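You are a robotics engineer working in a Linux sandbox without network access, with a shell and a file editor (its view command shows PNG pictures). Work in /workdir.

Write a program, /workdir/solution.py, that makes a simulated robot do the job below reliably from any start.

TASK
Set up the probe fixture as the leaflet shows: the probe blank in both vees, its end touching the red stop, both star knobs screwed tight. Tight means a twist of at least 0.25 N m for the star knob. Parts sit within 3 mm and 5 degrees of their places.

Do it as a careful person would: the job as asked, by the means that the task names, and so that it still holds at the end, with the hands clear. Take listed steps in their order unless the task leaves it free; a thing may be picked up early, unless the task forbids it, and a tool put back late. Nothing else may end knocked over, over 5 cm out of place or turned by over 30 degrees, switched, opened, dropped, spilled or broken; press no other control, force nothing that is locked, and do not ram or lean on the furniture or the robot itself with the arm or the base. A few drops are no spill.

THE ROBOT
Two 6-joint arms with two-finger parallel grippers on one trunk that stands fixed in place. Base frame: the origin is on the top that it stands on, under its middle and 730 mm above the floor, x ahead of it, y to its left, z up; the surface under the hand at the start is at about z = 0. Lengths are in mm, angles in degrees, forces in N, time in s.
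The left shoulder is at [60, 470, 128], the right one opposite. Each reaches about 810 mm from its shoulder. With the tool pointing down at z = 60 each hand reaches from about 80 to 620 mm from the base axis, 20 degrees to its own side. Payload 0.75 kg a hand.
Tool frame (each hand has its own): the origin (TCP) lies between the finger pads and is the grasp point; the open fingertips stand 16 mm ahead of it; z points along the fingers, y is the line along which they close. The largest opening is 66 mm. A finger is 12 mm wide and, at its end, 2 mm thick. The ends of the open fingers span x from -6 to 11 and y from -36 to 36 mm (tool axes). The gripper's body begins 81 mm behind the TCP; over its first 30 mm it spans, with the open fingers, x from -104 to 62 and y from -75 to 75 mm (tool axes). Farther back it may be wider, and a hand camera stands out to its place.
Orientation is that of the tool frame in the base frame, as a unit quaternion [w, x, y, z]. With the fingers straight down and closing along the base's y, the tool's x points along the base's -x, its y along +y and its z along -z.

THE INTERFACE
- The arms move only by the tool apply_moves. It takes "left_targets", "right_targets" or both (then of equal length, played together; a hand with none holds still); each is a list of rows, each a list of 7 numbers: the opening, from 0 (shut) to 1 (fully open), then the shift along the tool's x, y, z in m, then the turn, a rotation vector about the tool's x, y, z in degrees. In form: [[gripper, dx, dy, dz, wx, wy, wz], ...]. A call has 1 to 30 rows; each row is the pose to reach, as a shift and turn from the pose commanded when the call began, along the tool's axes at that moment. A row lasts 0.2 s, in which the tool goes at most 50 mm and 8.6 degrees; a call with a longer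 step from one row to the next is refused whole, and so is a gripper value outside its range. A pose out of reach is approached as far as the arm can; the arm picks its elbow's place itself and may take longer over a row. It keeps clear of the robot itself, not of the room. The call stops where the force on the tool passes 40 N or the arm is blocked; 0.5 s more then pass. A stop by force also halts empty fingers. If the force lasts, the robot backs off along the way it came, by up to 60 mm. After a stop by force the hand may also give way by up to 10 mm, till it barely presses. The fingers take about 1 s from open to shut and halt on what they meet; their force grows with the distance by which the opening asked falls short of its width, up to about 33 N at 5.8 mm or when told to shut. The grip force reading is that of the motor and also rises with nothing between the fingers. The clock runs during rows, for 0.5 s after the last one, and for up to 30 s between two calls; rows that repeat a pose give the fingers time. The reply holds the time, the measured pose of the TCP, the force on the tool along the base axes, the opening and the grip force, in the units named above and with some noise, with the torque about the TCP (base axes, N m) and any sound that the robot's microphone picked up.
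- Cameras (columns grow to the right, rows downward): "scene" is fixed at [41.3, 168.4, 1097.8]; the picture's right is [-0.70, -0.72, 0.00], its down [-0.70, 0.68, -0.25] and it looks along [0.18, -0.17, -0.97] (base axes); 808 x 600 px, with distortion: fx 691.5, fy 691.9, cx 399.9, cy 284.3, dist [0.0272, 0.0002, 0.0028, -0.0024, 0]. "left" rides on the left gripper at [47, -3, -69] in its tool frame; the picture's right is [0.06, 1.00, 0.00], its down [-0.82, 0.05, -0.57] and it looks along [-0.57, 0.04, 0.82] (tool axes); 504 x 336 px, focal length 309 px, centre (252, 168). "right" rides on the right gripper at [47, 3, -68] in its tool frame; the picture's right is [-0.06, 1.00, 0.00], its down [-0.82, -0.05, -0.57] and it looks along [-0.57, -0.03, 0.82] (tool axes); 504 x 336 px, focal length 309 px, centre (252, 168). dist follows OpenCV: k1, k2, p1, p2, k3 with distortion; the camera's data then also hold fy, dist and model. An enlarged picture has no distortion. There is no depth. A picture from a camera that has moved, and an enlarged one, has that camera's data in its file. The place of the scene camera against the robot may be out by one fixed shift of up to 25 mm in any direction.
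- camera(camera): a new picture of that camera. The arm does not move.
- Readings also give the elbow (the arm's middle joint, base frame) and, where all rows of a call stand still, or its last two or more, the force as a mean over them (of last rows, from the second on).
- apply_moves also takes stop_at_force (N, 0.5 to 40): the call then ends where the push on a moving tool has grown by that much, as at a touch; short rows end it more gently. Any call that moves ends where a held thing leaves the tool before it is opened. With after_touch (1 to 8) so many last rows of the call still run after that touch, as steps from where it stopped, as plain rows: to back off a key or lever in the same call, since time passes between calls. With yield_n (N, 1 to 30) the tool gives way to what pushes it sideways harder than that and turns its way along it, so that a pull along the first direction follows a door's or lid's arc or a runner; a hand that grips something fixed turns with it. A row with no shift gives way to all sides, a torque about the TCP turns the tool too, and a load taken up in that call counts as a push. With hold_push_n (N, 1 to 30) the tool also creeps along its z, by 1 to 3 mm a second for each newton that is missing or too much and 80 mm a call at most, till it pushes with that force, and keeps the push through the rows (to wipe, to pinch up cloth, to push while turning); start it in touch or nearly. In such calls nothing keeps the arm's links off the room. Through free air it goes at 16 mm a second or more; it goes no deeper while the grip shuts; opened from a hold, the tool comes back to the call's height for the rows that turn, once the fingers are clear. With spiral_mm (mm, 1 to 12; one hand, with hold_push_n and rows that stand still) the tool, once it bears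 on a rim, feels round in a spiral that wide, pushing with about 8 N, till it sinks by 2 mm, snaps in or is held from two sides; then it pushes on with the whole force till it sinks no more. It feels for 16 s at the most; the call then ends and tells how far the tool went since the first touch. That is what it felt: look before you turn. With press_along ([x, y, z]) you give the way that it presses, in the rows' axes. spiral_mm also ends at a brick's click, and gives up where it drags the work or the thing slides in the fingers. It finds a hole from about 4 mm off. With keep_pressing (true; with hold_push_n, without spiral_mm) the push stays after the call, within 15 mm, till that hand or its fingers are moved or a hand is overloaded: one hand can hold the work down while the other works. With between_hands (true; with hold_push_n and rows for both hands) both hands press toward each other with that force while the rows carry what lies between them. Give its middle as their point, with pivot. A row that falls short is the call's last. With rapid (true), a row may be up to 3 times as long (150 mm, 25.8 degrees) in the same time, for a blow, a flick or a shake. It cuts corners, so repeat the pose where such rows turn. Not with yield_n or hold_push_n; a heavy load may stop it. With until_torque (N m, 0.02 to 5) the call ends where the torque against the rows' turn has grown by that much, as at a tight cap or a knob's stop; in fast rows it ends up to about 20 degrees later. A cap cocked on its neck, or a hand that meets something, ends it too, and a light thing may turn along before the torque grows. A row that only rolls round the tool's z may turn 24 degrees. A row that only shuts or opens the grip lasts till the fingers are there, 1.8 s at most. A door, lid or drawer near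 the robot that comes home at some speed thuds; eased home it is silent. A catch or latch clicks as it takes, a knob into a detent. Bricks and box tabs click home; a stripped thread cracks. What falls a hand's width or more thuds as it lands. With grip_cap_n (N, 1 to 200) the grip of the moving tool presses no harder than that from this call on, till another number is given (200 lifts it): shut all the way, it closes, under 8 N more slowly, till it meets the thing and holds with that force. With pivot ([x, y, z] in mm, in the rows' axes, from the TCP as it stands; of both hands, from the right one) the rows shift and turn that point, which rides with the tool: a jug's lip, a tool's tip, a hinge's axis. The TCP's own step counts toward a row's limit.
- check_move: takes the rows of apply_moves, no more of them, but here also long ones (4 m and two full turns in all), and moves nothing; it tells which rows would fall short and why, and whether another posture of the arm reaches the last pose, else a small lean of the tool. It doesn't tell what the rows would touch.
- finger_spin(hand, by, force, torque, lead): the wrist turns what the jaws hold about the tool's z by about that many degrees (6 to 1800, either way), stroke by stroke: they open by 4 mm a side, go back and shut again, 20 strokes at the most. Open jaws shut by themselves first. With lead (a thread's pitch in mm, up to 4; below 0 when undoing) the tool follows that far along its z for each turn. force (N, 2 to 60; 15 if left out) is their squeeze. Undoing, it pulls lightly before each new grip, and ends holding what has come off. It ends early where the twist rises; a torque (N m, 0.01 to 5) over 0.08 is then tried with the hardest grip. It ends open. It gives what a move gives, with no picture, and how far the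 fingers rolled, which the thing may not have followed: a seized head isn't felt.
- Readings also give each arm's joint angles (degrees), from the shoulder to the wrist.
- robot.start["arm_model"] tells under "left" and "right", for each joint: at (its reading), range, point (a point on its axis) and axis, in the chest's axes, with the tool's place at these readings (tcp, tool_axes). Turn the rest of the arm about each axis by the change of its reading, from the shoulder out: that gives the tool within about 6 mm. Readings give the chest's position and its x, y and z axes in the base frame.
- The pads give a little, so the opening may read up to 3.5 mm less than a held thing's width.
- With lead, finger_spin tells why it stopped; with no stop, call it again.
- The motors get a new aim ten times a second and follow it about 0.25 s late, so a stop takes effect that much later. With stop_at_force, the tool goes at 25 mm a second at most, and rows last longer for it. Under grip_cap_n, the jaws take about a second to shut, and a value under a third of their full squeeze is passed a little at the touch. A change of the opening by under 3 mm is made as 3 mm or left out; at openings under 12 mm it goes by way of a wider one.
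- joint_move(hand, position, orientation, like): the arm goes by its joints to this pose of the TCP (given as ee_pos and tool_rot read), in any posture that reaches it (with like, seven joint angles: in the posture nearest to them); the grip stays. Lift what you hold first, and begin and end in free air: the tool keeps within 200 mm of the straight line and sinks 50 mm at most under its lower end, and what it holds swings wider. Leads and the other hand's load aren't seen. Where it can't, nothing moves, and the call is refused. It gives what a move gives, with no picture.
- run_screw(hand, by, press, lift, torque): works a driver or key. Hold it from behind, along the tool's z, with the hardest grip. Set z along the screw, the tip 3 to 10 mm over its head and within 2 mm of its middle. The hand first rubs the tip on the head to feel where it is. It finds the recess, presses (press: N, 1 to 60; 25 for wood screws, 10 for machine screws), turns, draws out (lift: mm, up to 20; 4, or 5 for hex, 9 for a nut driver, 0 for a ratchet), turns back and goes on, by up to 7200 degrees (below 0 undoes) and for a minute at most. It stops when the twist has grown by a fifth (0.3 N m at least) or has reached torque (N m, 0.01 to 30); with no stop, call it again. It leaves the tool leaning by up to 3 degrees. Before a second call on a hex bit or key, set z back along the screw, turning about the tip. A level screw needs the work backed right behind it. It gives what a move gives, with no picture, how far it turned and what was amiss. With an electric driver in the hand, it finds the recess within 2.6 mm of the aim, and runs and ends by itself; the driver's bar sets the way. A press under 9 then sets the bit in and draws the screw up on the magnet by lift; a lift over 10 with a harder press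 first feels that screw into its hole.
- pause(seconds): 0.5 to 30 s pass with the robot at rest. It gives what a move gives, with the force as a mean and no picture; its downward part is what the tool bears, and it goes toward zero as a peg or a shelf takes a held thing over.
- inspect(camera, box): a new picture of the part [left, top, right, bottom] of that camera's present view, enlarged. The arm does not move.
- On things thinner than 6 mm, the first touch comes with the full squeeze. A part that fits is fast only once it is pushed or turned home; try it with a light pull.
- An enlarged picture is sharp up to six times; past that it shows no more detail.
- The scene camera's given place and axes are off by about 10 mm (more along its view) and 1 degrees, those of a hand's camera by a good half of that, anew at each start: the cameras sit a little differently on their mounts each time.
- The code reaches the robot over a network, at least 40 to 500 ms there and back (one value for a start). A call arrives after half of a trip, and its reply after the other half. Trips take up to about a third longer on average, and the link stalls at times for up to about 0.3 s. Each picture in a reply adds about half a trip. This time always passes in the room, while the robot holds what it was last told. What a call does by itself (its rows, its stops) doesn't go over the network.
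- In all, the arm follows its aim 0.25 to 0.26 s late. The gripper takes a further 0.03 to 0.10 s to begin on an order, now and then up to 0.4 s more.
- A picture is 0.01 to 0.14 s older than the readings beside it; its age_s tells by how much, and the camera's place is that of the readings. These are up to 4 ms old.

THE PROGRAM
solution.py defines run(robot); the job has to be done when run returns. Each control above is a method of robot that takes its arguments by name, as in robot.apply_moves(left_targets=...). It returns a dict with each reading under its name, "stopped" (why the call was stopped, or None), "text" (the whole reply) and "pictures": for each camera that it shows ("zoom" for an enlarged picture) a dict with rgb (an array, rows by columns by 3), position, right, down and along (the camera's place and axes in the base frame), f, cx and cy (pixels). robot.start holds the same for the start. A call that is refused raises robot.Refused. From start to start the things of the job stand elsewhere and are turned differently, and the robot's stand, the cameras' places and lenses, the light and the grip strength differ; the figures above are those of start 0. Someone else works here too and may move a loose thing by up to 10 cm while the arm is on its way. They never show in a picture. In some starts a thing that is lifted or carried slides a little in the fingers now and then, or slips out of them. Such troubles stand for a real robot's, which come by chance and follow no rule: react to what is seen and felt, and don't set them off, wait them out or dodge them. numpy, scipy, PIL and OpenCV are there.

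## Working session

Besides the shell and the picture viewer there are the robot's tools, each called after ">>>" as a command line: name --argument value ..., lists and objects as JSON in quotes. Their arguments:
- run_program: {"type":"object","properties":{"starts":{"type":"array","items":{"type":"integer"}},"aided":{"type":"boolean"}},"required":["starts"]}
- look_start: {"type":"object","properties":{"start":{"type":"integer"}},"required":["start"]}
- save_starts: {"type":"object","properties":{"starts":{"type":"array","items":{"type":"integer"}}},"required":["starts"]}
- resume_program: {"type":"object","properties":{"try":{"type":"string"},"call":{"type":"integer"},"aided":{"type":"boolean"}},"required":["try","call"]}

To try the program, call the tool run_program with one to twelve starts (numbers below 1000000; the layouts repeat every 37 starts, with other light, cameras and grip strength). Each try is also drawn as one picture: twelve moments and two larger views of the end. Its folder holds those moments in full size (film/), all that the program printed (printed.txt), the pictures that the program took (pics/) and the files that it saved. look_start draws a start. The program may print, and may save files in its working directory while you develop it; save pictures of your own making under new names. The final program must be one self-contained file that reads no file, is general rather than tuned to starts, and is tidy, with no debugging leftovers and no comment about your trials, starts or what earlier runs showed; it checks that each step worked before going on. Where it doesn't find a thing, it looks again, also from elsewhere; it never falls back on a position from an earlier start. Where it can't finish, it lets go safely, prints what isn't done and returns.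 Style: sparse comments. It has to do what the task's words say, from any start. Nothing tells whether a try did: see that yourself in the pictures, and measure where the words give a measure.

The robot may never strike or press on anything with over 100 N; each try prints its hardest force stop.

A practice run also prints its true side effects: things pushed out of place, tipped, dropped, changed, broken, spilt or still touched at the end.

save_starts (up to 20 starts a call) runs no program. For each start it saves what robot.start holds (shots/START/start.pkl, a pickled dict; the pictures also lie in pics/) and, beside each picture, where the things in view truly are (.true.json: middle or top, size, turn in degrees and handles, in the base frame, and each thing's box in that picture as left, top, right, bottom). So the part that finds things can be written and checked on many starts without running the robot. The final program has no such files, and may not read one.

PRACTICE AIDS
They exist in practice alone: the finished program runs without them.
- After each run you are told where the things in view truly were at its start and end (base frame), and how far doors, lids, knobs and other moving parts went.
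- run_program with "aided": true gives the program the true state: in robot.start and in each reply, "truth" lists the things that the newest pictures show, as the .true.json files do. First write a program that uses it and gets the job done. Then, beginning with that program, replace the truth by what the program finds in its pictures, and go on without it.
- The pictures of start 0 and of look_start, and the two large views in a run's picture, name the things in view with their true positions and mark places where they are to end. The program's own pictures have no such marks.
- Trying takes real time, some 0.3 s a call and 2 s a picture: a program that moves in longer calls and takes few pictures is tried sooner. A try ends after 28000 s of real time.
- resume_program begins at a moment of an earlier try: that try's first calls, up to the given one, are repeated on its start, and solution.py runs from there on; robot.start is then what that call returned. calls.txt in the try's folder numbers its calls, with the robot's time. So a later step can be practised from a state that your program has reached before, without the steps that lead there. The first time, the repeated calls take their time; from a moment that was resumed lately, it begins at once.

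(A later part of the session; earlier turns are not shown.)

```bash
cd /workdir && wc -l src/*.py && cat src/i_scene.py
```

```text
   132 src/a_base.py
   210 src/b_sight.py
   276 src/c_calib.py
   160 src/d_shapes.py
    41 src/dev.py
   113 src/e_parts.py
   285 src/f_terrain.py
   167 src/g_arm.py
   183 src/h_motion.py
   235 src/i_scene.py
   389 src/j_job.py
    23 src/state.py
  2214 total


SURVEY = [(480, 140, 180, -10), (480, 160, -170, -25), (260, 100, 150, -10), (320, 450, -135, -5), (420, 460, -90, -10), (460, 450, -60, -10),
          (240, 440, -30, -25), (220, 360, -30, -25), (140, 260, -90, -25), (140, 140, 0, -10), (340, 140, 30, -10), (300, 20, 0, -10),
          (420, 260, 60, -10), (460, 300, 90, -10), (260, -20, 90, -25), (180, 140, 90, -10), (380, 380, 150, -10)]
EASIEST_FIRST = [VEE, BLANK, PIN, STOP, SETTER, STRAP, KNOB, POST, WASHER]
LIKELY, SURE = 0.3, 0.42


class Unfinished(Exception):
    """The job cannot be brought to its end."""


class Scene:
    """What the arms have seen of the table, and the ways to see more."""

    def __init__(self, robot):
        self.arms = [Arm(robot, side) for side in ("left", "right")]
        self.calibration = Calibration([arm.rig for arm in self.arms])
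        self.boards, self.plate, self.parts, self.busy = [], None, [], None
        self.random = np.random.default_rng(0)
        self.leaflets = [frame(rot([0, 0, -90]), [455, y, 0]) for y in (-110, 150)]
        self.rebuild()

    def rebuild(self):
        marks = self.boards + [self.plate] * bool(self.plate)
        things = [(shape, mark.T @ T) for mark in marks for shape, T in FURNISHINGS[mark.name]] + [(LEAFLET, T) for T in self.leaflets]
        things += [(shape, frame(p=arm.chain.shoulder * [1, 1, 0])) for arm in self.arms for shape in (ARM_FOOT, ARM_COLUMN)]
        self.bare = Terrain(marks, things + [(POLE, frame())])

    def terrain(self, without=None):
        carried = [arm.held.part for arm in self.arms if arm.held]
        return self.bare.with_parts([part for part in self.parts if part is not without and part not in carried and part.score >= SURE])

    def travel(self, arm, T, rest=2):
        """Moves over the things; the other arm makes room first."""
        if self.busy not in (None, arm):
            self.park(self.busy)
        self.busy = arm
        arm.follow(route(arm, self.terrain(), T), rest=rest)

    def park(self, arm):
        arm.follow(route(arm, self.terrain(), frame(tool_axes(0), [320, 430 * arm.sign, 220])), rest=0)
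        self.busy = None

    def sweep(self, arm, scatter=0):
        """Pictures of an arm's half of the table."""
        views, arm.grip = [], 1.0
        for x, y, yaw, lean in SURVEY:
            dx, dy, turn = self.random.uniform(-scatter, scatter, 3)
            T = frame(tool_axes(yaw * arm.sign + turn, lean), [min(x + dx, 480), min(y + dy, 460) * arm.sign, 195])
            if np.isfinite(posture_cost(arm, T)):
                with contextlib.suppress(Mishap):
                    self.travel(arm, T)
                    views.append(arm.look())
        return views

    def circle(self, arm, point, distance, count, span=None, taken=(), facing=None):
        """Pictures of a point from several sides."""
        views = []
        if not arm.held:
            arm.grip = 1.0
        for T in viewpoints(arm, self.terrain(), point, distance, count, taken, facing):
            with contextlib.suppress(OutOfReach):
                self.travel(arm, T)
            views.append(arm.look(point, span) if span else arm.look())
        if not views:
            raise Mishap("no place was found to look from")
        return views

    def nearest_arm(self, point):
        reach = [abs(np.linalg.norm((point - arm.chain.shoulder)[:2]) - 300) - 150 * (arm is self.busy) for arm in self.arms]
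        return self.arms[int(np.argmin(reach))]

    def find_board(self, arm):
        for scatter in (0, 25, 25):
            views = self.sweep(arm, scatter)
            learn_mat_colour(views)
            board = Landmark(arm.side, BOARD_HALF, BOARD_TOP, is_wood)
            board.search(views, (200, 500), sorted((150 * arm.sign, 450 * arm.sign)), range(-24, 25, 3))
            self.calibration.settle(views, (40, 25, 14, 8, 4, 3), [board])
            log('board', board.place, board.agreement(views))  #D
            if board.agreement(views) > 0.5:
                self.boards.append(board)
                return views
            self.calibration.forget(views)
            arm.rig.set_errors(0 * arm.rig.errors)
        raise Unfinished(f"the {arm.side} board of parts was not found")

    def find_plate(self, views):
        """Finds the plate anew; what is fitted to it moves along."""
        old, plate, terrain = self.plate, plate_mark(), self.terrain()
        if old is None:
            plate.search(views, (150, 470), (-200, 220), range(0, 180, 4))
        else:
            plate.search(views, old.place[0] + [-120, 120], old.place[1] + [-120, 120], old.place[2] + np.arange(-60, 61, 4))
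        self.calibration.settle(views, (20, 10, 6), [plate])
        if old is None:
            shades = []
            for _ in range(2):
                plate.place[2] += 180
                holes = apply(plate.T, np.c_[HOLES, np.full(len(HOLES), PLATE_TOP - 1)])
                shades.append(np.mean(np.concatenate([view.tones(view.project(holes))[view.clear(view.project(holes)), 0] for view in views])))
            plate.place[2] += 180 * (shades[0] < shades[1])
        self.calibration.settle(views, (4, 3, 2), [plate])
        log('plate', plate.place, plate.agreement(views))  #D
        if plate.agreement(views) < 0.4:
            self.calibration.sightings = {key: seen for key, seen in self.calibration.sightings.items() if key[1] is not plate}
            return False
        for part in self.parts:
            if part.seat is not None:
                part.T = plate.T @ inv(old.T) @ part.T
        self.plate = plate
        self.rebuild()
        return True

    def check_plate(self, arm, view):
        """Ties the arm to the plate by one more picture; tells whether the plate was where it had been."""
        cover = self.terrain().hides
        if arm.held:
            view.hide(view.project(apply(arm.pose @ arm.held.T, arm.held.kind.shape.corners)))
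        log('  plate agreement %.2f' % self.plate.agreement([view], cover))  #D
        if self.plate.agreement([view], cover) > 0.45:
            self.calibration.measure([view], 2, [self.plate], cover)
            self.calibration.solve(0.5, 1)
            return True
        for distance in (230, 290):
            views = self.circle(arm, self.plate.T[:3, 3] + PLATE_TOP * UP, distance, 4)
            if self.plate.agreement(views, cover) > 0.6:
                self.calibration.settle(views + [view], (4, 2), [self.plate], cover)
                return False
            if self.find_plate(views):
                return False
        raise Unfinished("the plate was lost from sight")

    def find_fingers(self, arm):
        for point in [self.plate.T[:3, 3]] + [board.T[:3, 3] for board in self.boards if board.name == arm.side] * 2:
            with contextlib.suppress(Mishap):
                views = self.circle(arm, point + PLATE_TOP * UP, 190, 3)
                self.calibration.settle(views, (4, 2), self.boards + [self.plate], self.terrain().hides)
                shots = views[-1:]
                for width in (36, 10):
                    arm.open_to(width)
                    arm.send([arm.aim])
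                    shots.append(arm.look())
                misfit = arm.rig.locate_fingers(shots + [arm.look(apply(arm.pose, FINGERTIP), 30)])
                log('fingers', misfit, (arm.rig.bracket @ inv(arm.rig.mount))[:3, 3])  #D
                if misfit < 0.7:
                    return
        raise Unfinished(f"the {arm.side} camera did not show its fingers clearly")

    def survey(self):
        for arm in self.arms[::-1]:
            arm.rebase()
            with contextlib.suppress(Mishap):
                self.park(arm)
        sweeps = {arm.side: self.find_board(arm) for arm in self.arms}
        views = sweeps["left"] + sweeps["right"]
        for arm in self.arms:
            if self.find_plate(views):
                break
            views += self.sweep(arm, 25)
        if not self.plate:
            raise Unfinished("the plate was not found")
        self.calibration.settle(views, (3, 2), self.boards + [self.plate])
        self.mat = ground_map(views, is_mat)
        self.leaflets = [find_leaflet(self.bare, ground_map(views, is_paper), self.mat)]
        self.rebuild()
        for arm in self.arms[::-1]:
            self.find_fingers(arm)
        for view in views:
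            view.refresh()
        X = self.bare.grid()
        for kind in EASIEST_FIRST:
            half = (X[..., 1] * (1 if kind.side == "left" else -1) > 30) & (self.mat < 0.85) & (self.bare.floor < PLATE_TOP)
            self.spot(kind, sweeps[kind.side], X[half], len(kind.seats))
        for view in views:
            view.gaps = view.plain = None

    def spot(self, kind, views, ground, count):
        """Notes the parts of a kind that some wide pictures suggest."""
        ground = ground[(ground[:, 0] > 50) & (ground[:, 0] < 610) & (np.abs(ground[:, 1]) < 530)]
        found = Search(kind, views, self.terrain(), 0.35).find(ground, 14000)
        known = [part.centre for part in self.parts if part.score >= SURE]
        found = [part for part in found if part.score > LIKELY / 2 and all(np.linalg.norm(part.centre - c) > 7 for c in known)][:count + 2]
        log('spot', kind.name, ' '.join('%s t%.0f s%.2f %s;' % (part.centre.round(), angle_between(part.T[:3, 2], UP), part.score, truth_gap(self, part)) for part in found))  #D
        for part in found[count:]:
            part.score = min(part.score, SURE - 0.01)
        self.parts += found

    def around(self, point, radius):
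        X = self.bare.grid()
        return X[np.linalg.norm((X - point)[..., :2], axis=-1) < radius]

    def examine(self, part):
        """Looks closely at a part; tells whether it is there, and if so leaves it measured."""
        kind, arm = part.kind, self.nearest_arm(part.centre)
        points = apply(part.T, [(0, 0, 25), (0, 0, 174)]) if kind is BLANK else [part.centre]
        views = [view for point in points for view in self.circle(arm, point, 150, 2, min(2 * kind.shape.radius + 40, 120))]
        for more in (True, False):
            search = Search(kind, views, self.terrain(part))
            best = max(search.find(self.around(part.centre, 16), 4000, [part.T]), key=lambda found: found.evidence)
            best = search.judged(fitted(kind, best.T, views, search.terrain))
            log('examine', kind.name, best.centre, 'moved', best.centre - part.centre, 'tilt %.0f score %.2f' % (angle_between(best.T[:3, 2], UP), best.score), truth_gap(self, best))  #D
            note_fit(kind, best.T, views, search.terrain, part.T)  #D
            if not more or best.score < LIKELY / 2 or best.score > 0.55 and best.T[2, 2] > 0.999:
                break
            views += self.circle(arm, best.centre, 140, 1, min(2 * kind.shape.radius + 30, 120), views)
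        twins = [other for other in self.parts if other is not part and np.linalg.norm(other.centre - best.centre) < 7]
        if best.score < SURE or any(other.seat is not None for other in twins):
            return False
        self.parts = [other for other in self.parts if other not in twins or other.kind is not kind]
        part.T, part.score, part.views = best.T, best.score, views
        return True

    def locate(self, kind):
        """A loose part of a kind, measured; the search widens from where one was last seen to the whole table."""
        sweeps = sorted(self.arms, key=lambda arm: arm.side != kind.side) * 2
        for _ in range(30):
            loose = [part for part in self.parts if part.kind is kind and part.seat is None]
            part = max(loose, key=lambda part: part.score + bool(part.views) + part.favour, default=None)
            if part and (part.favour > -1 or not sweeps):
                if part.views or self.examine(part):
                    return part
                self.parts.remove(part)
                if part.score >= SURE:
                    views = self.circle(self.nearest_arm(part.centre), part.centre, 250, 5)
                    self.spot(kind, views, self.around(part.centre, 135), 1)
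            elif sweeps:
                for part in loose:
                    part.favour = 0.0
                self.spot(kind, self.sweep(sweeps.pop(0), 25), self.bare.grid().reshape(-1, 3), 1)
            else:
                break
        raise Unfinished(f"a {kind.name} was not found")
```

```bash
cd /workdir && cat src/f_terrain.py
```

```text
def slab(x, y, length, width, height):
    return block(length, [(-width / 2, height), (width / 2, height)]), frame(p=[x, y, 0])


LABEL_TOP = BOARD_TOP + 0.2
FURNISHINGS = {
    "left": [slab(-70, 0, 26, 180, 17), slab(-117, 0, 13, 86, LABEL_TOP), slab(80, -55, 26, 9, 32), slab(80, 55, 26, 9, 32)],
    "right": [slab(90, 0, 26, 180, 23), slab(-117, 0, 13, 86, LABEL_TOP), slab(14.5, -30, 7, 7, 17), slab(5, -89, 7, 7, 17),
              slab(-78, -60, 12, 12, 17), slab(-78, -100, 12, 12, 17)],
    "plate": [slab(0, 0, 260, 130, PLATE_TOP)] + [(turned([(4, 0), (4, STUD_TOP - 1), (3, STUD_TOP)]), on_plate(x, y, 0)) for x, y in STUDS]}
LEAFLET = block(430, [(0, 2), (132, 285), (150, 285)])
ARM_FOOT, ARM_COLUMN, POLE = turned([(102, 0), (102, 20)]), turned([(62, 0), (62, 130)]), turned([(50, 0), (50, 40), (25, 40), (25, 400)])


class Terrain:
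    """Heights of all that stands on the table, on a grid; floor holds those of the flat tops alone."""

    CELL, CORNER, SIZE = 2.0, np.array([-160.0, -700.0]), (480, 700)

    def __init__(self, marks, things):
        self.floor = np.zeros(self.SIZE, np.float32)
        for mark in marks:
            self.floor[mark.covers(self.grid())] = mark.top
        self.height, self.fixed, self.grown = self.floor.copy(), things, {}
        for shape, T in things:
            self.add(shape, T)

    @classmethod
    def grid(cls):
        xy = (np.indices(cls.SIZE).transpose(1, 2, 0) + 0.5) * cls.CELL + cls.CORNER
        return np.concatenate([xy, np.zeros((*cls.SIZE, 1))], -1)

    def cells(self, X):
        ij = np.clip(((X[..., :2] - self.CORNER) / self.CELL).astype(int), 0, np.array(self.SIZE) - 1)
        return ij[..., 0], ij[..., 1]

    def add(self, shape, T):
        X = apply(T, shape.skin)
        for d in ((-0.7, -0.7, 0), (-0.7, 0.7, 0), (0.7, -0.7, 0), (0.7, 0.7, 0)):
            np.maximum.at(self.height, self.cells(X + d), X[:, 2].astype(np.float32))

    def with_parts(self, parts):
        other = copy.copy(self)
        other.height, other.grown = self.height.copy(), {}
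        flat = [part for part in parts if part.seat is not None and not part.kind.round]
        for part in flat:
            other.add(part.kind.shape, part.T)
        other.floor = np.where(other.height > self.height, other.height, self.floor)
        for part in parts:
            if part not in flat:
                other.add(part.kind.shape, part.T)
        return other

    def under(self, X, margin=0):
        """The greatest height within a margin round each point."""
        if margin not in self.grown:
            size = 2 * round(margin / self.CELL) + 1
            self.grown[margin] = cv2.dilate(self.height, cv2.getStructuringElement(cv2.MORPH_ELLIPSE, (size, size)))
        return self.grown[margin][self.cells(X)]

    def hides(self, eye, X):
        way = (eye - X) / np.linalg.norm(eye - X, axis=1, keepdims=True)
        P = X + np.r_[1.2, 3:80:3][:, None, None] * way
        return (P[..., 2] < self.under(P) - 0.5).any(0)

    def plain(self, view):
        """Where a picture shows none of the big fixed things."""
        if view.plain is None:
            mask = np.ones(view.hidden.shape, np.uint8)
            for X in [apply(T, shape.skin[::1 + len(shape.skin) // 1500]) for shape, T in self.fixed if shape.radius > 30]:
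                X = X[(X - view.eye) @ view.T[:3, 2] > 15]
                if len(X):
                    cv2.fillConvexPoly(mask, cv2.convexHull(np.round(view.project(X)).astype(np.int32)), 0)
            view.plain = cv2.erode(mask, np.ones((7, 7), np.uint8))
        return view.plain


def ground_map(views, colour):
    """For each cell of the table, the share of the pictures that show that colour there."""
    X = Terrain.grid()
    total, seen = np.zeros((2, *Terrain.SIZE), np.float32)
    for view in views:
        near = np.linalg.norm(X - view.eye, axis=-1) < 520
        uv = view.project(X[near])
        clear, t = view.clear(uv), view.tones(uv)
        total[near] += clear * colour(t) * (t[:, 0] > 3.5)
        seen[near] += clear
    return total / (seen + 0.3)


def find_leaflet(terrain, paper, mat):
    """The pose of the leaflet, from its white lower margin."""
    ys = np.arange(-210, 211, 10)
    inside = [(5, y, 0) for y in ys]
    outside = [(-5, y, 0) for y in ys] + [(x, y, 0) for x in (4, 8, 12, 16) for y in (-222, 222)]
    places = np.stack(np.meshgrid(np.arange(420, 620, 2), np.arange(-180, 180, 4), 0), -1).reshape(-1, 3)
    best, evidence = (-np.inf,), paper - mat
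    for turn in range(-10, 11):
        a, b = (evidence[terrain.cells(places[:, None] + X @ rot([0, 0, turn]).T)].sum(1) for X in (inside, outside))
        best = max(best, ((a - b).max(), (a - b).argmax(), turn))
    return frame(rot([0, 0, best[2] - 90]), places[best[1]])


def turns(v):
    return Rotation.from_rotvec(v, degrees=True).as_matrix().astype(np.float32)


def spaced(p, score, gap, count):
    """Indices of the best points that keep a gap between them."""
    order, keep = np.argsort(-score), []
    while len(order) and len(keep) < count:
        keep.append(order[0])
        order = order[np.linalg.norm(p[order] - p[order[0]], axis=1) > gap]
    return np.array(keep, int)


class Search:
    """Looks for parts of one kind in some pictures. A guess is a rotation and the place of the part's middle.

    The part's colour counts only by the share doubt where a fixed thing may have given it.
    """

    def __init__(self, kind, views, terrain=None, doubt=1.0):
        self.kind, self.shape, self.views, self.terrain = kind, kind.shape, views, terrain
        self.colours = [kind.colour(tones(view.rgb) - view.rig.mat).astype(np.float32) for view in views]
        if doubt < 1:
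            self.colours = [np.where(terrain.plain(view), c, doubt * c) for view, c in zip(views, self.colours)]
        self.random = np.random.default_rng(int(views[-1].rgb.sum()))

    def rate(self, R, p, tolerance):
        """How well each guess meets the pictures' edges, and how well their colours."""
        edges, hue, seen, topped = np.zeros((4, len(p)), np.float32)
        middle, n = self.shape.centre.astype(np.float32), self.shape.sketches.shape[1] // 2
        crowns = self.shape.crowns[(R[:, 2] @ SIDES.T).argmax(1)]
        for view, colour in zip(self.views, self.colours):
            d, axes = (view.eye - p).astype(np.float32), view.T[:3, :3].astype(np.float32)
            height, width = view.hidden.shape
            off = np.abs(view.project(p) - view.centre) - self.shape.radius * view.f / 200
            i = np.flatnonzero((off < view.centre).all(1) & ((d * d).sum(1) < 400 ** 2))
            side = ((d[i, None] @ R[i])[:, 0] @ SIDES.T).argmax(1)
            c = (np.concatenate([self.shape.sketches[side], crowns[i]], 1) - middle) @ (R[i].transpose(0, 2, 1) @ axes) - (d[i] @ axes)[:, None]
            scale = view.f / np.maximum(c[..., 2], 1)
            u, v = (c[..., k] * scale + np.float32(view.centre[k] + 0.5) for k in (0, 1))
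            way = np.round(np.arctan2(u[:, n:2 * n] - u[:, :n], v[:, :n] - v[:, n:2 * n]) * (8 / np.pi)).astype(int) % 8
            at = np.clip(v, 0, height - 1).astype(int) * width + np.clip(u, 0, width - 1).astype(int)
            clear = (view.hidden.ravel()[at] == 0) & (u > 1) & (u < width - 1) & (v > 1) & (v < height - 1)
            gap = view.edge_gaps().ravel()[way * (height * width) + at[:, :n]] / np.minimum(8 * np.hypot(1.3, tolerance * scale[:, :1]), 255)
            edges[i] += (np.maximum(1 - gap * gap, 0) * clear[:, :n]).mean(1)
            seen[i] += clear[:, :n].mean(1)
            hue[i] += (colour.ravel()[at[:, 2 * n:]] * clear[:, 2 * n:]).mean(1)
            topped[i] += clear[:, 2 * n:].mean(1)
        return edges / (seen + 0.7), hue / (topped + 0.5)

    def merit(self, R, p, tolerance):
        if len(p) > 2000:
            return np.concatenate([self.merit(R[k:k + 2000], p[k:k + 2000], tolerance) for k in range(0, len(p), 2000)])
        edges, hue = self.rate(R, p, tolerance)
        if self.terrain is None:
            return edges
        X = self.shape.extremes @ R.transpose(0, 2, 1) + p[:, None]
        sunk = ramp((self.terrain.floor[self.terrain.cells(X)] - X[..., 2]).max(1), 1.5, 5) * (np.abs(R[:, 2, 2]) < 0.99)
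        sunk = np.maximum(sunk, ramp(X[..., 2].min(1), -1, -3))
        buried = ramp(self.terrain.under(p) - p[:, 2], -1.5, 1) * ((R[:, 2, 2] < 0.97) | (self.kind not in RINGED))
        return edges + 0.6 * hue - 0.5 * buried - 0.2 * sunk

    def guesses(self, ground, count):
        """Guesses in all ways of resting, wherever the pictures agree on the part's colour."""
        found = []
        ground = ground + UP * self.terrain.floor[self.terrain.cells(ground)][:, None]
        feet = np.concatenate([ground + UP * lift for lift in {0, self.kind.lift}])
        for k, rest in enumerate(self.kind.rests):
            z = (self.shape.corners - self.shape.centre) @ rest[2]
            own, seen = np.zeros((2, len(feet)))
            for view, colour in zip(self.views, self.colours):
                uv = view.project(feet + UP * (np.ptp(z) - 1))
                clear = view.clear(uv)
                own, seen = own + clear * remap(colour, uv), seen + clear
            weight = np.maximum(own / (seen + 0.7) - 0.2, 0) ** 3 + 1e-6 * (seen > 0) + 1e-10
            n = count // (2 + k)
            p = feet[evenly(weight, n)] + self.random.normal(0, 1, (n, 3)) * [1, 1, 0] - UP * z.min()
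            yaw, spin = (turns(self.random.uniform(0, most, (n, 1)) * UP) for most in (360, 360 * self.kind.round))
            R = yaw @ rest.astype(np.float32) @ spin
            found.append(self.leaned(R, p, self.random.random(n) < 0.5))
        return joined(found)

    def leaned(self, R, p, some):
        """Tips some guesses at random and lets them down on what is under them."""
        R[some] = turns(self.random.normal(0, 4 if self.kind is BLANK else 20, (some.sum(), 3)) * [1, 1, 0]) @ R[some]
        X = self.shape.samples @ R[some].transpose(0, 2, 1) + p[some, None]
        p[some, 2] += np.sort(self.terrain.under(X) - X[..., 2], 1)[:, -2]
        return R, p

    def refine(self, R, p, keep, lever):
        """Breeds the best guesses toward the pictures; the lever tells how much a turn sets two of them apart."""
        def marks(R, p):
            return np.hstack([p, lever * R[:, :, 2], lever * R[:, :, 1] * (not self.kind.round)])

        best = spaced(marks(R, p), self.merit(R, p, 4), 5, keep)
        for tolerance, share in ((3.5, 1), (3, 0.75), (2.4, 0.6), (1.8, 0.5), (1.3, 0.4), (1, 0.35), (0.7, 0.3)):
            n, brood = len(best), 40
            d = (self.random.random((n * brood, 6)) < 0.5) * self.random.normal(0, 0.6 * tolerance, (n * brood, 6))
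            d[::brood] = 0
            R, p = turns(d[:, :3] * 57 / self.shape.radius) @ R[best].repeat(brood, 0), p[best].repeat(brood, 0) + d[:, 3:]
            merit = self.merit(R, p, tolerance)
            best = merit.reshape(n, brood).argmax(1) + brood * np.arange(n)
            best = best[spaced(marks(R[best], p[best]), merit[best], 4, max(1, int(keep * share)))]
        return [frame(r, c - r @ self.shape.centre) for r, c in zip(Rotation.from_matrix(R[best]).as_matrix(), p[best])]

    def as_guesses(self, poses):
        poses = np.reshape(poses, (-1, 4, 4))
        return poses[:, :3, :3].astype(np.float32), poses[:, :3, :3] @ self.shape.centre + poses[:, :3, 3]

    def near(self, T):
        return [view for view in self.views if np.linalg.norm(view.eye - apply(T, self.shape.centre)) < 400]

    def unnatural(self, T):
        """How much a pose floats, sinks into things or would topple."""
        X = apply(T, self.shape.skin[evenly(np.linalg.norm(self.shape.area, axis=1), 600)])
        floating, clearance = ramp((X[:, 2] - self.terrain.under(X, 4)).min(), 3, 6), X[:, 2] - self.terrain.under(X, 2)
        if abs(T[2, 2]) > 0.99 or self.kind is BLANK:
            return floating
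        feet = X[clearance < max(clearance.min(), 0) + 1.5] - apply(T, self.shape.centre)
        toppling = ramp(max((feet @ heading(a)).min() for a in range(0, 360, 20)), 1.5, 6)
        on_edge = self.kind is WASHER and abs(T[2, 2]) < 0.7 and np.ptp(feet[:, 2]) < 3
        return max(floating, ramp(np.mean(X[:, 2] < self.terrain.under(X) - 1.5), 0.12, 0.3), 0.8 * toppling, on_edge)

    def lettered(self, T):
        """Whether what would be a lying pin has stripes across it, as print has."""
        if self.kind is not PIN or abs(T[2, 2]) > 0.8:
            return 0.0
        stripes = []
        for view in self.near(T):
            across = unit(np.cross(view.eye - T[:3, 3], T[:3, 2]))
            uv = view.project(apply(T, np.arange(5, 25, 0.5)[:, None] * UP) + np.arange(-3, 4)[:, None, None] * across)
            if view.clear(uv).all():
                stripes.append(np.abs(np.diff(view.tones(uv)[..., 0])).mean())
        return ramp(np.median(stripes or [0]), 0.04, 0.12)

    def judged(self, T):
        """A part with that pose, scored from 0 to 1 by how sure it is."""
        hue = self.rate(*self.as_guesses(T), 0.5)[1][0]
        share, length = support(self.shape, T, self.near(T), self.terrain.hides)
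        mirrors = self.kind.colour in (is_steel, is_polished) and self.views[0].f > 1.2 * LENS
        score = share * ramp(hue, -0.15 - 0.75 * mirrors, 0.55) * (1 - 0.5 * self.unnatural(T)) * (1 - 0.7 * self.lettered(T))
        score *= 0.9 if self.kind.rested(T, self.terrain) is None else 1
        return Part(self.kind, T, score, (score - 0.3) * length)

    def polished(self, T):
        T = fitted(self.kind, T, self.near(T), self.terrain, (2.5, 1.5, 1))
        if self.kind is BLANK:
            slid = np.array([shifted(T, T[:3, 2] * d) for d in np.arange(-120, 120, 1.5)])
            T = fitted(self.kind, slid[self.merit(*self.as_guesses(slid), 1.2).argmax()], self.near(T), self.terrain, (3, 1.5, 1))
        return self.judged(T)

    def find(self, ground, count, lever=2.5):
        """Likely parts over some points of the table, best first."""
        parts = [self.polished(T) for T in self.refine(*self.guesses(ground, count), int(count ** 0.5 / 2.5), lever)]
        best = spaced(np.array([part.centre for part in parts]), np.array([part.evidence for part in parts]), max(8, 0.6 * self.shape.radius), 10)
        return sorted((parts[k] for k in best), key=lambda part: -part.score)

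    def study(self, ground, T):
        """The one part in close pictures; it is tried turned over, and while there is doubt the search is deepened."""
        def better(parts):
            return max(parts + [best], key=lambda part: part.evidence)

        best = self.polished(T)
        for count in (4000, 12000, 30000):
            best = better(self.find(ground, count, min(self.shape.radius / 2, 15)))
            turned_over = [nudged(best.T, np.r_[180 * axis, 0, 0, 0], best.centre) for axis in best.T[:3, :3].T]
            best = better([self.polished(T) for T in self.refine(*self.as_guesses(turned_over), 10, 15)])
            if not 0.12 < best.score < 0.6:
                break
        return self.judged(fitted(self.kind, best.T, self.views, self.terrain))


def fitted(kind, T, views, terrain, reaches=(2, 1.2, 0.8, 0.6)):
    """The pose of a part on the table, set flat on what it rests on where the pictures allow."""
    rough, T = T, fit_pose(kind.shape, T, views, reaches, information(5, 5, 8, 3, 3, 3), terrain.hides)
    flat = next((pose for pose in (kind.rested(T, terrain), kind.rested(rough, terrain)) if pose is not None), None)
    if flat is None:
        return T
    flat = fit_pose(kind.shape, flat, views, reaches[-2:], information(0.02, 0.02, 8, 3, 3, 0.3), terrain.hides)
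    return flat if support(kind.shape, flat, views, terrain.hides)[0] > 0.85 * support(kind.shape, T, views, terrain.hides)[0] else T
```

```bash
cd /workdir && cat src/j_job.py
```

```text
STOP_SHORT = 7.0
KNOB_PITCH, KNOB_TORQUE, KNOB_OPENING = 1.25, 0.4, 52.0
PINCH = FINGERTIP - 4 * UP


class Load:
    """A part in the fingers: its pose in tool axes, and the likeness by which the grasp was planned."""

    def __init__(self, part, T, likeness, width):
        self.part, self.kind, self.T, self.likeness, self.width = part, part.kind, T, likeness, width

    @property
    def holds(self):
        return inv(self.T @ self.likeness)[None], np.array([self.width]), np.zeros(1)


class Job(Scene):
    def gauge(self, arm):
        """Measures the part in the fingers, where it may have slid or turned."""
        load, shape, pose, terrain = arm.held, arm.held.kind.shape, arm.pose, self.terrain()

        def cover(eye, X):
            return terrain.hides(apply(pose, eye), apply(pose, X))

        if arm.width < load.width - 5:
            raise Mishap(f"the {load.kind.name} left the fingers")
        view = arm.look(apply(pose @ load.T, shape.centre), min(2.2 * shape.radius + 10, 100))
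        view.set_pose(arm.rig.mount)
        search, slides = Search(load.kind, [view]), np.array([(x, 0, z) for x in range(-6, 7) for z in range(-8, 9, 2)])
        poses = [fit_pose(shape, load.T, [view], (2, 1.2, 0.8, 0.5), information(0.7, 1.5, 0.7, 1.2, 0.4, 1.2), cover)]
        for angle in range(-28, 29, 4):
            trials = shifted([nudged(load.T, np.r_[0, angle, 0, 0, 0, 0], PINCH)] * len(slides), slides)
            merit = search.merit(*search.as_guesses(trials), 1.2) - 0.01 * np.linalg.norm(slides, axis=1)
            poses.append(fit_pose(shape, trials[merit.argmax()], [view], (1.5, 1, 0.6), information(0.7, 3, 0.7, 2, 0.4, 2), cover))
        shares, moves = np.array([support(shape, T, [view], cover)[0] for T in poses]), poses @ inv(load.T)
        doubts = [0.008 * np.linalg.norm(rotvec(D[:3, :3])) + 0.03 * np.linalg.norm(apply(D, PINCH) - PINCH) for D in moves]
        best = (shares - doubts - 0.04 * (np.arange(len(poses)) > 0)).argmax()
        log('  gauge', best, shares[[0, best, shares.argmax()]], apply(poses[best], load.kind.point) - apply(load.T, load.kind.point), rotvec(poses[best][:3, :3] @ load.T[:3, :3].T), 'w %.1f' % arm.width)  #D
        note_fit(load.kind, poses[best], [view], terrain, load.T)  #D
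        if shares[best] > 0.25:
            load.T = poses[best]
        elif arm.width < max(load.width - 4, 0.8):
            raise Mishap(f"the {load.kind.name} is not in the fingers")

    def come_near(self, arm, part, tool, offset):
        """Travels to an offset from a tool pose; a pose that proves out of reach is shunned for that part."""
        try:
            self.travel(arm, shifted(tool, offset))
            arm.check_reach(tool)
        except OutOfReach:
            part.shunned.append((arm, tool))
            raise

    def reach_for(self, arm, part, tool, width):
        """Brings the open fingers round a part."""
        kind, terrain, grasp = part.kind, self.terrain(part), inv(part.T) @ tool
        arm.grip = min(opening_for(terrain, tool, width) / FULL_WIDTH, 1)
        self.come_near(arm, part, tool, 40 * retreat(tool))
        views, part.views = part.views, []
        for height in (40, 14):
            views = views + [arm.look(part.centre, min(2 * kind.shape.radius + 20, 110))]
            T = fitted(kind, part.T, views, terrain)
            share = support(kind.shape, T, views[-1:], terrain.hides)[0]
            log('  near', height, apply(T, kind.shape.centre) - part.centre, 'share %.2f' % share)  #D
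            note_fit(kind, T, views, terrain, part.T)  #D
            if share < 0.25 and height == 40:
                raise Mishap(f"the {kind.name} is no longer where it was")
            part.T, tool = T, T @ grasp
            if height == 40:
                arm.place(shifted(tool, 24 * retreat(tool)), pace=12)
                arm.place(shifted(tool, 14 * retreat(tool)))
        arm.place(shifted(tool, 5 * retreat(tool)), free=False)
        short = arm.place(tool, free=False)[2]
        log('  at grasp', apply(arm.pose, FINGERTIP) - apply(tool, FINGERTIP), 'opening %.0f' % (arm.grip * 66))  #D
        if abs(short) > 1.3:
            extra = np.clip(short, 0, 3)
            short = arm.place(shifted(tool, -extra * UP), free=False)[2] - extra
            log('  at grasp', apply(arm.pose, FINGERTIP) - apply(tool, FINGERTIP))  #D
        if short > 2.5:
            part.shunned.append((arm, tool))
            raise Mishap(f"the fingers met something beside the {kind.name}")

    def grip(self, arm, part, grasp, tool):
        kind, width = part.kind, part.kind.widths[grasp]
        likeness = inv(part.T) @ tool @ inv(kind.grasps[grasp])
        self.reach_for(arm, part, tool, width)
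        arm.open_to(0)
        T = inv(arm.pose) @ part.T
        pinch, across = apply(T @ likeness, kind.pinches[grasp]), (T @ likeness @ kind.grasps[grasp])[:3, 1]
        log('  shut w %.1f' % arm.width, 'off %.1f' % pinch[1], np.degrees(np.cross(across, [0, 1, 0])))  #D
        if not width - 5 < arm.width < width + 3:
            part.shunned.append((arm, tool))
            raise Mishap(f"the fingers did not close on the {kind.name} as they should")
        arm.hold(Load(part, nudged(T, np.r_[np.degrees(np.cross(across, [0, 1, 0])), 0, -pinch[1], 0], pinch), likeness, width))

    def release(self, arm):
        """Opens just wide enough and draws the fingers up."""
        load = arm.held
        load.part.T = arm.pose @ load.T
        arm.hold(None)
        arm.open_to(opening_for(self.terrain(load.part), arm.pose, load.width))
        arm.slide(shifted(arm.pose, 45 * retreat(arm.pose)), 12)

    def hover(self, arm, goal, rise):
        """Carries the load to above a goal; returns the likeness of the goal that suits the arm."""
        load = arm.held
        for _ in range(3):
            station = Station([arm], self.terrain(), load.part, goal, load.holds)
            if np.isfinite(station.costs[0, 0]):
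                with contextlib.suppress(OutOfReach):
                    self.come_near(arm, load.part, station.tools[0, 0], rise * UP)
                    return inv(goal) @ station.tools[0, 0] @ load.T
        raise Mishap(f"the {load.kind.name} cannot be put down as it is held")

    def set_down(self, arm, goal):
        """Puts the load on the mat; one that may roll is let go without being pressed down."""
        goal, kind = goal @ self.hover(arm, goal, 25), arm.held.kind
        self.gauge(arm)
        tool, point = shifted(goal, (1 if kind.rolls(goal) else -0.4) * UP) @ inv(arm.held.T), apply(arm.held.T, kind.shape.centre)
        for height in (12, 4):
            arm.place(shifted(tool, height * UP), point)
        short = arm.place(tool, point, 3, False)[2]
        log('  set down', short, arm.reply[arm.side + '_ft_force'])  #D
        if short > 1.5:
            arm.place(shifted(tool, -min(short - 0.7, 2.5) * UP), point, 3, False)
            log('  set down', apply(arm.pose, point) - apply(tool, point), arm.reply[arm.side + '_ft_force'])  #D
        self.release(arm)

    def line_up(self, arm, seat):
        """Hovers over a seat with the load and the plate freshly measured; returns the load's pose when home."""
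        load = arm.held
        likeness, before = self.hover(arm, self.plate.T @ seat, load.kind.entry + 20), load.T
        self.gauge(arm)
        if not self.check_plate(arm, arm.look()) or np.linalg.norm(rotvec(load.T[:3, :3] @ before[:3, :3].T)) > 4:
            likeness = self.hover(arm, self.plate.T @ seat, load.kind.entry + 20)
            self.gauge(arm)
        return self.plate.T @ seat @ likeness

    def engage(self, arm, goal):
        """Lowers the load a little way onto its mate; tells whether it went in."""
        load, kind = arm.held, arm.held.kind
        tool, point = goal @ inv(load.T), apply(load.T, kind.point)
        for _ in range(3):
            arm.place(shifted(tool, (kind.entry + 10) * UP), point)
            error = arm.place(shifted(tool, (kind.entry + 3) * UP), point)
            log('  over', error)  #D
            if np.hypot(*error[:2]) < 1:
                break
        for extra in (0, 2):
            error = arm.place(shifted(tool, (max(kind.entry - 4, 0) - extra) * UP), point, 3, False)
            log('  in', error - extra * UP, arm.reply[arm.side + '_ft_force'])  #D
            if error[2] - extra < 2:
                return np.hypot(*error[:2]) < 2.5
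        return False

    def lower(self, arm, goal):
        """Lowers the engaged load home, with a slight twist where it sticks; tells whether it is in far enough to let go."""
        load, kind = arm.held, arm.held.kind
        point = apply(load.T, kind.point)
        for turn in (0, 2.5, -2.5, 5, -5):
            tool = nudged(goal, np.r_[turn * UP, 0, 0, 0], apply(goal, kind.point)) @ inv(load.T)
            for height in (10, 5, -1):
                if apply(arm.pose, point)[2] - apply(tool, point)[2] > height + 2.5 or height < 0:
                    error = arm.place(shifted(tool, height * UP), point, 5, False)
                    log('  down', turn, height, error, arm.reply[arm.side + '_ft_force'])  #D
                    if error[2] > 2.8:
                        break
            if error[2] <= 2.8:
                break
            arm.place(shifted(arm.pose, 3 * UP), point, 3, False)
        self.gauge(arm)
        return (apply(arm.pose @ load.T, kind.point) - apply(goal, kind.point))[2] < max(kind.entry - 6, 3.5)

    def insert(self, arm, seat):
        """Carries the load to its seat and leaves it there; after some misses it is tried a little to the sides."""
        for offset in [np.zeros(3)] * 3 + [1.3 * heading(a) for a in (0, 120, 240)]:
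            goal = shifted(self.line_up(arm, seat), offset)
            if self.engage(arm, goal) and self.lower(arm, goal):
                if arm.held.kind is BLANK:
                    self.push_to_stop(arm)
                return self.release(arm)
            log('  missed')  #D
            arm.slide(shifted(arm.pose, (goal - arm.pose @ arm.held.T)[2, 3] * UP + (arm.held.kind.entry + 12) * UP), 8, False)
        raise Mishap(f"the {arm.held.kind.name} would not go in")

    def push_to_stop(self, arm):
        """Slides the held blank along the vees; tells whether the hand was held back."""
        start, way = arm.pose, self.plate.T[:3, 0]
        for length in range(4, 23, 3):
            behind = -arm.place(shifted(start, length * way + 0.3 * UP), pace=2, free=False) @ way
            log('  pushed', length, '%.1f' % behind, arm.reply[arm.side + '_ft_force'])  #D
            if behind > 3.5:
                return True
        return False

    def measure_seated(self, arm, part, seat):
        """Looks at a part on its mate; returns how far it is from sitting right, or infinity if it is not there."""
        kind, terrain, span = part.kind, self.terrain(part), min(2 * part.kind.shape.radius + 25, 110)
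        goal = self.plate.T @ seat
        goal = goal @ min(kind.likenesses, key=lambda L: np.linalg.norm(goal @ L - part.T))
        views, part.views = [arm.look(apply(goal, kind.shape.centre), span)], []
        for _ in range(2):
            views += self.circle(arm, apply(goal, kind.shape.centre), 140, 1, span, views)
            spins = spun(42)[:6] if kind is KNOB else [frame()]
            trials = [shifted(goal @ L, height * UP) for height in np.arange(0, kind.entry + 10 * (kind is KNOB) + 1, 2.0) for L in spins]
            trials.sort(key=lambda T: -support(kind.shape, T, views, terrain.hides)[0])
            trials = [fit_pose(kind.shape, T, views, (1.5, 1, 0.6), information(1, 1, 3, 1, 1, 1.5), terrain.hides) for T in trials[:5] + [goal]]
            shares = [support(kind.shape, T, views, terrain.hides)[0] for T in trials]
            T = trials[int(np.argmax(shares))]
            off, tilt = apply(T, kind.point) - apply(goal, kind.point), np.linalg.norm(rotvec(T[:3, :3] @ goal[:3, :3].T)[:2])
            log('  seated', kind.name, off, 'tilt %.1f' % tilt, np.array(shares))  #D
            note_fit(kind, T, views, terrain, goal)  #D
            if max(shares) > 0.35:
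                part.T, part.views = T, views
                return max(off[2], np.hypot(*off[:2]) - 1.5 - 4 * (kind is BLANK), tilt - 2.5)
        return np.inf

    def install(self, kind, seat):
        """Brings a loose part to a seat, or a step nearer to it; returns the part once it sits there."""
        part = self.locate(kind)
        aim = shifted(seat, [-STOP_SHORT * (kind is BLANK), 0, 0])
        goal = self.plate.T @ aim
        part.favour -= 0.4
        arm, grasp, tool, target = plan_transfer(self.arms, self.terrain(part), self.mat, part, goal)
        self.grip(arm, part, grasp, tool)
        part.favour = 1
        arm.slide(shifted(arm.pose, 50 * UP), 12)
        self.gauge(arm)
        if target is not goal:
            return self.set_down(arm, target)
        self.insert(arm, aim)
        if self.measure_seated(arm, part, seat) < (4 if kind is KNOB else 1.8):
            part.seat, part.views, part.shunned = seat, [], []
            return part

    def seated(self, kind):
        return [part for part in self.parts if part.kind is kind and part.seat is not None]

    def gap_to_stop(self, blank):
        """Measures the blank's end where it shows against the red of the stop."""
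        (stop,), line = self.seated(STOP), self.plate.T @ blank.seat
        point = apply(line, [0, 0, BLANK_LENGTH])
        views = self.circle(self.nearest_arm(point), point, 130, 2, 36, facing=line[:3, 2])
        stop.T = fit_pose(STOP.shape, stop.T, views, (1, 0.6, 0.4), information(0.5, 0.5, 1, 1, 1, 0.5), self.terrain(stop).hides)
        line = fit_pose(BLANK.shape, line, views, (1, 0.6, 0.4), information(0.1, 0.1, 0.1, 0.7, 0.7, 0.3), self.terrain(blank).hides)
        gaps = []
        for view in views:
            axis = apply(line, np.arange(BLANK_LENGTH - 12, BLANK_LENGTH + 3, 0.1)[:, None] * UP)
            across = unit(np.cross(view.eye - point, line[:3, 2]))
            strip = axis + 2 * np.cross(line[:3, 2], across) + np.linspace(-0.7, 0.7, 5)[:, None, None] * across
            red = is_red(view.tones(view.project(strip))).mean(0)
            end = axis[np.argmin(np.cumsum(red - 0.5))]
            gaps.append(np.linalg.norm((end - apply(stop.T, [0, 0, 33]))[:2]) - STOP_RADIUS - BLANK_CHAMFER)
        log('gap', np.array(gaps), [round(float(unit(point - view.eye) @ line[:3, 2]), 2) for view in views])  #D
        note_fit(BLANK, line, views, self.bare, stop.T)  #D
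        return np.mean(gaps)

    def butt(self, blank):
        """Tells whether the blank's end touches the stop, after a push if it is not seen to."""
        if abs(self.gap_to_stop(blank)) < 0.8:
            return True
        station = Station(self.arms, self.terrain(blank), blank, blank.T, (BLANK.grasps, BLANK.widths, BLANK.flaws))
        a, grasp = np.unravel_index(station.costs.argmin(), station.costs.shape)
        if not np.isfinite(station.costs[a, grasp]):
            return False
        arm = self.arms[a]
        blank.views = self.circle(arm, blank.centre, 140, 1, 70)
        self.grip(arm, blank, grasp, station.tools[a, grasp])
        try:
            return self.push_to_stop(arm)
        finally:
            self.release(arm)

    def spinning_pose(self, knob):
        """The arm that suits best, its pose round the knob at the start of a stroke, and that stroke's length."""
        terrain, rolls, choices = self.terrain(knob), np.arange(-150, 151, 15), []
        middle = apply(self.plate.T @ knob.seat, (KNOB_SEAT - THREAD_START + 11) * UP)
        for arm in self.arms:
            for lean in (0, 2, 4, 6):
                R = tool_axes(azimuth(middle - arm.chain.shoulder), lean)
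                tools = np.array([frame(R @ rot(roll * UP), middle - FINGERTIP[2] * R[:, 2]) for roll in rolls])
                costs = posture_cost(arm, tools) + crowding_cost(terrain, tools, np.full(len(rolls), KNOB_OPENING))
                costs += lean + 2 * sum(other is arm for other, _ in knob.shunned)
                for free, in ndimage.find_objects(ndimage.label(np.isfinite(costs))[0]):
                    if np.ptp(rolls[free]) >= 60:
                        choices.append((costs[free].mean() + 900 / np.ptp(rolls[free]), arm, tools[free][0], np.ptp(rolls[free])))
        if not choices:
            raise Unfinished("a star knob is out of reach for turning")
        return min(choices, key=lambda choice: choice[0])[1:]

    def screw(self, arm, tool, stroke):
        """Turns the knob stroke by stroke, slowly once it resists; tells whether it stood against the full twist."""
        left, firm = 1.3 * 360 * (THREAD_START - KNOB_SEAT) / KNOB_PITCH, False
        while left > 0:
            error = arm.place(tool, FINGERTIP[2] * UP, free=False)
            start = arm.q[5]
            arm.open_to(0)
            log('  stroke', error, 'w %.1f' % arm.width, arm.reply[arm.side + '_ft_torque'], arm.reply[arm.side + '_ft_force'])  #D
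            if error[2] > 6 or not 34 < arm.width < 43:
                raise Mishap("the fingers did not close round the star knob")
            stop = arm.roll(60, 2.5, until_torque=KNOB_TORQUE) if firm else arm.roll(stroke, 12, until_torque=KNOB_TORQUE / 2)
            turned = arm.q[5] - start
            log('    turned %.0f' % turned, firm, stop, arm.reply[arm.side + '_ft_torque'], arm.reply[arm.side + '_ft_force'], apply(arm.pose, FINGERTIP[2] * UP) - apply(tool, FINGERTIP[2] * UP))  #D
            arm.open_to(KNOB_OPENING)
            if stop:
                arm.rebase()
            if arm.roll(start - arm.q[5]):
                arm.rebase()
                raise Mishap("the hand met something beside the star knob")
            if stop and firm:
                return True
            left, firm = left - max(turned, 60), bool(stop)
        return False

    def tighten(self, knob):
        arm, tool, stroke = self.spinning_pose(knob)
        log('tighten', arm.side, stroke, arm.rig.rough_joints(tool))  #D
        arm.grip, above = KNOB_OPENING / FULL_WIDTH, raised(arm, tool, apply(tool, FINGERTIP)[2] + 42)
        self.come_near(arm, knob, tool, (above - tool)[:3, 3])
        if not self.check_plate(arm, arm.look()):
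            return False
        arm.slide(shifted(tool, 6 * UP), 8, False)
        tight = self.screw(arm, tool, stroke)
        arm.slide(above, 12)
        return self.measure_seated(arm, knob, shifted(knob.seat, (KNOB_SEAT - THREAD_START) * UP)) < 1.5 and tight

    def recover(self, arm):
        """Sets down what the arm still holds and lifts it clear."""
        for _ in range(3):
            with contextlib.suppress(Mishap):
                load = arm.held
                if load and arm.width > max(load.width - 5, 0.8):
                    arm.slide(shifted(arm.pose, 35 * UP), 10, False)
                    self.gauge(arm)
                    stations = relay_stations([arm], self.terrain(), self.mat, load.part, load.holds)
                    stations.append(Station([arm], self.terrain(), load.part, load.part.T, load.holds, 12))
                    self.set_down(arm, min(stations, key=lambda station: station.costs[0, 0] + station.toll).T)
                break
        if arm.held:
            part, T = arm.held.part, arm.pose @ arm.held.T
            part.T = shifted(T, (self.bare.floor[self.bare.cells(T[:3, 3])] - part.kind.lowest(T)) * UP)
            arm.hold(None)
        with contextlib.suppress(Mishap):
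            if arm.grip == 0:
                arm.open_to(arm.width + 12)
            if apply(arm.pose, FINGERTIP)[2] < 100:
                arm.slide(shifted(arm.pose, 40 * retreat(arm.pose)), 12, False)

    def persist(self, tries, step, *details):
        """Repeats a step until it has worked; after a mishap the hand is freed and things are looked at anew."""
        trouble = "the step did not work"
        for _ in range(tries):
            try:
                if result := step(*details):
                    return result
            except (Mishap, self.arms[0].robot.Refused) as mishap:
                log('MISHAP', mishap)  #D
                trouble = str(mishap)
                for part in self.parts:
                    part.views = []
                if self.busy:
                    self.recover(self.busy)
        raise Unfinished(trouble)


def run(robot):
    robot = Rec(robot)  #D
    job = Job(robot)
    left = [f"{kind.name} {k + 1} of {len(kind.seats)}" for kind in STEPS for k in range(len(kind.seats))]
    try:
        job.survey()
        for kind in STEPS:
            if kind in (STRAP, KNOB):
                job.persist(4, job.butt, *job.seated(BLANK))
            for seat in kind.seats:
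                part = job.persist(16, job.install, kind, seat)
                if kind is KNOB:
                    job.persist(6, job.tighten, part)
                left.pop(0)
        print("The probe fixture is set up.")
    except (Unfinished, Mishap, robot.Refused) as reason:
        print(f"Stopped: {reason}. Not done: {', '.join(left)}.")
    for arm in job.arms:
        with contextlib.suppress(Mishap, robot.Refused):
            job.recover(arm)
            job.park(arm)
    finish()  #D
```

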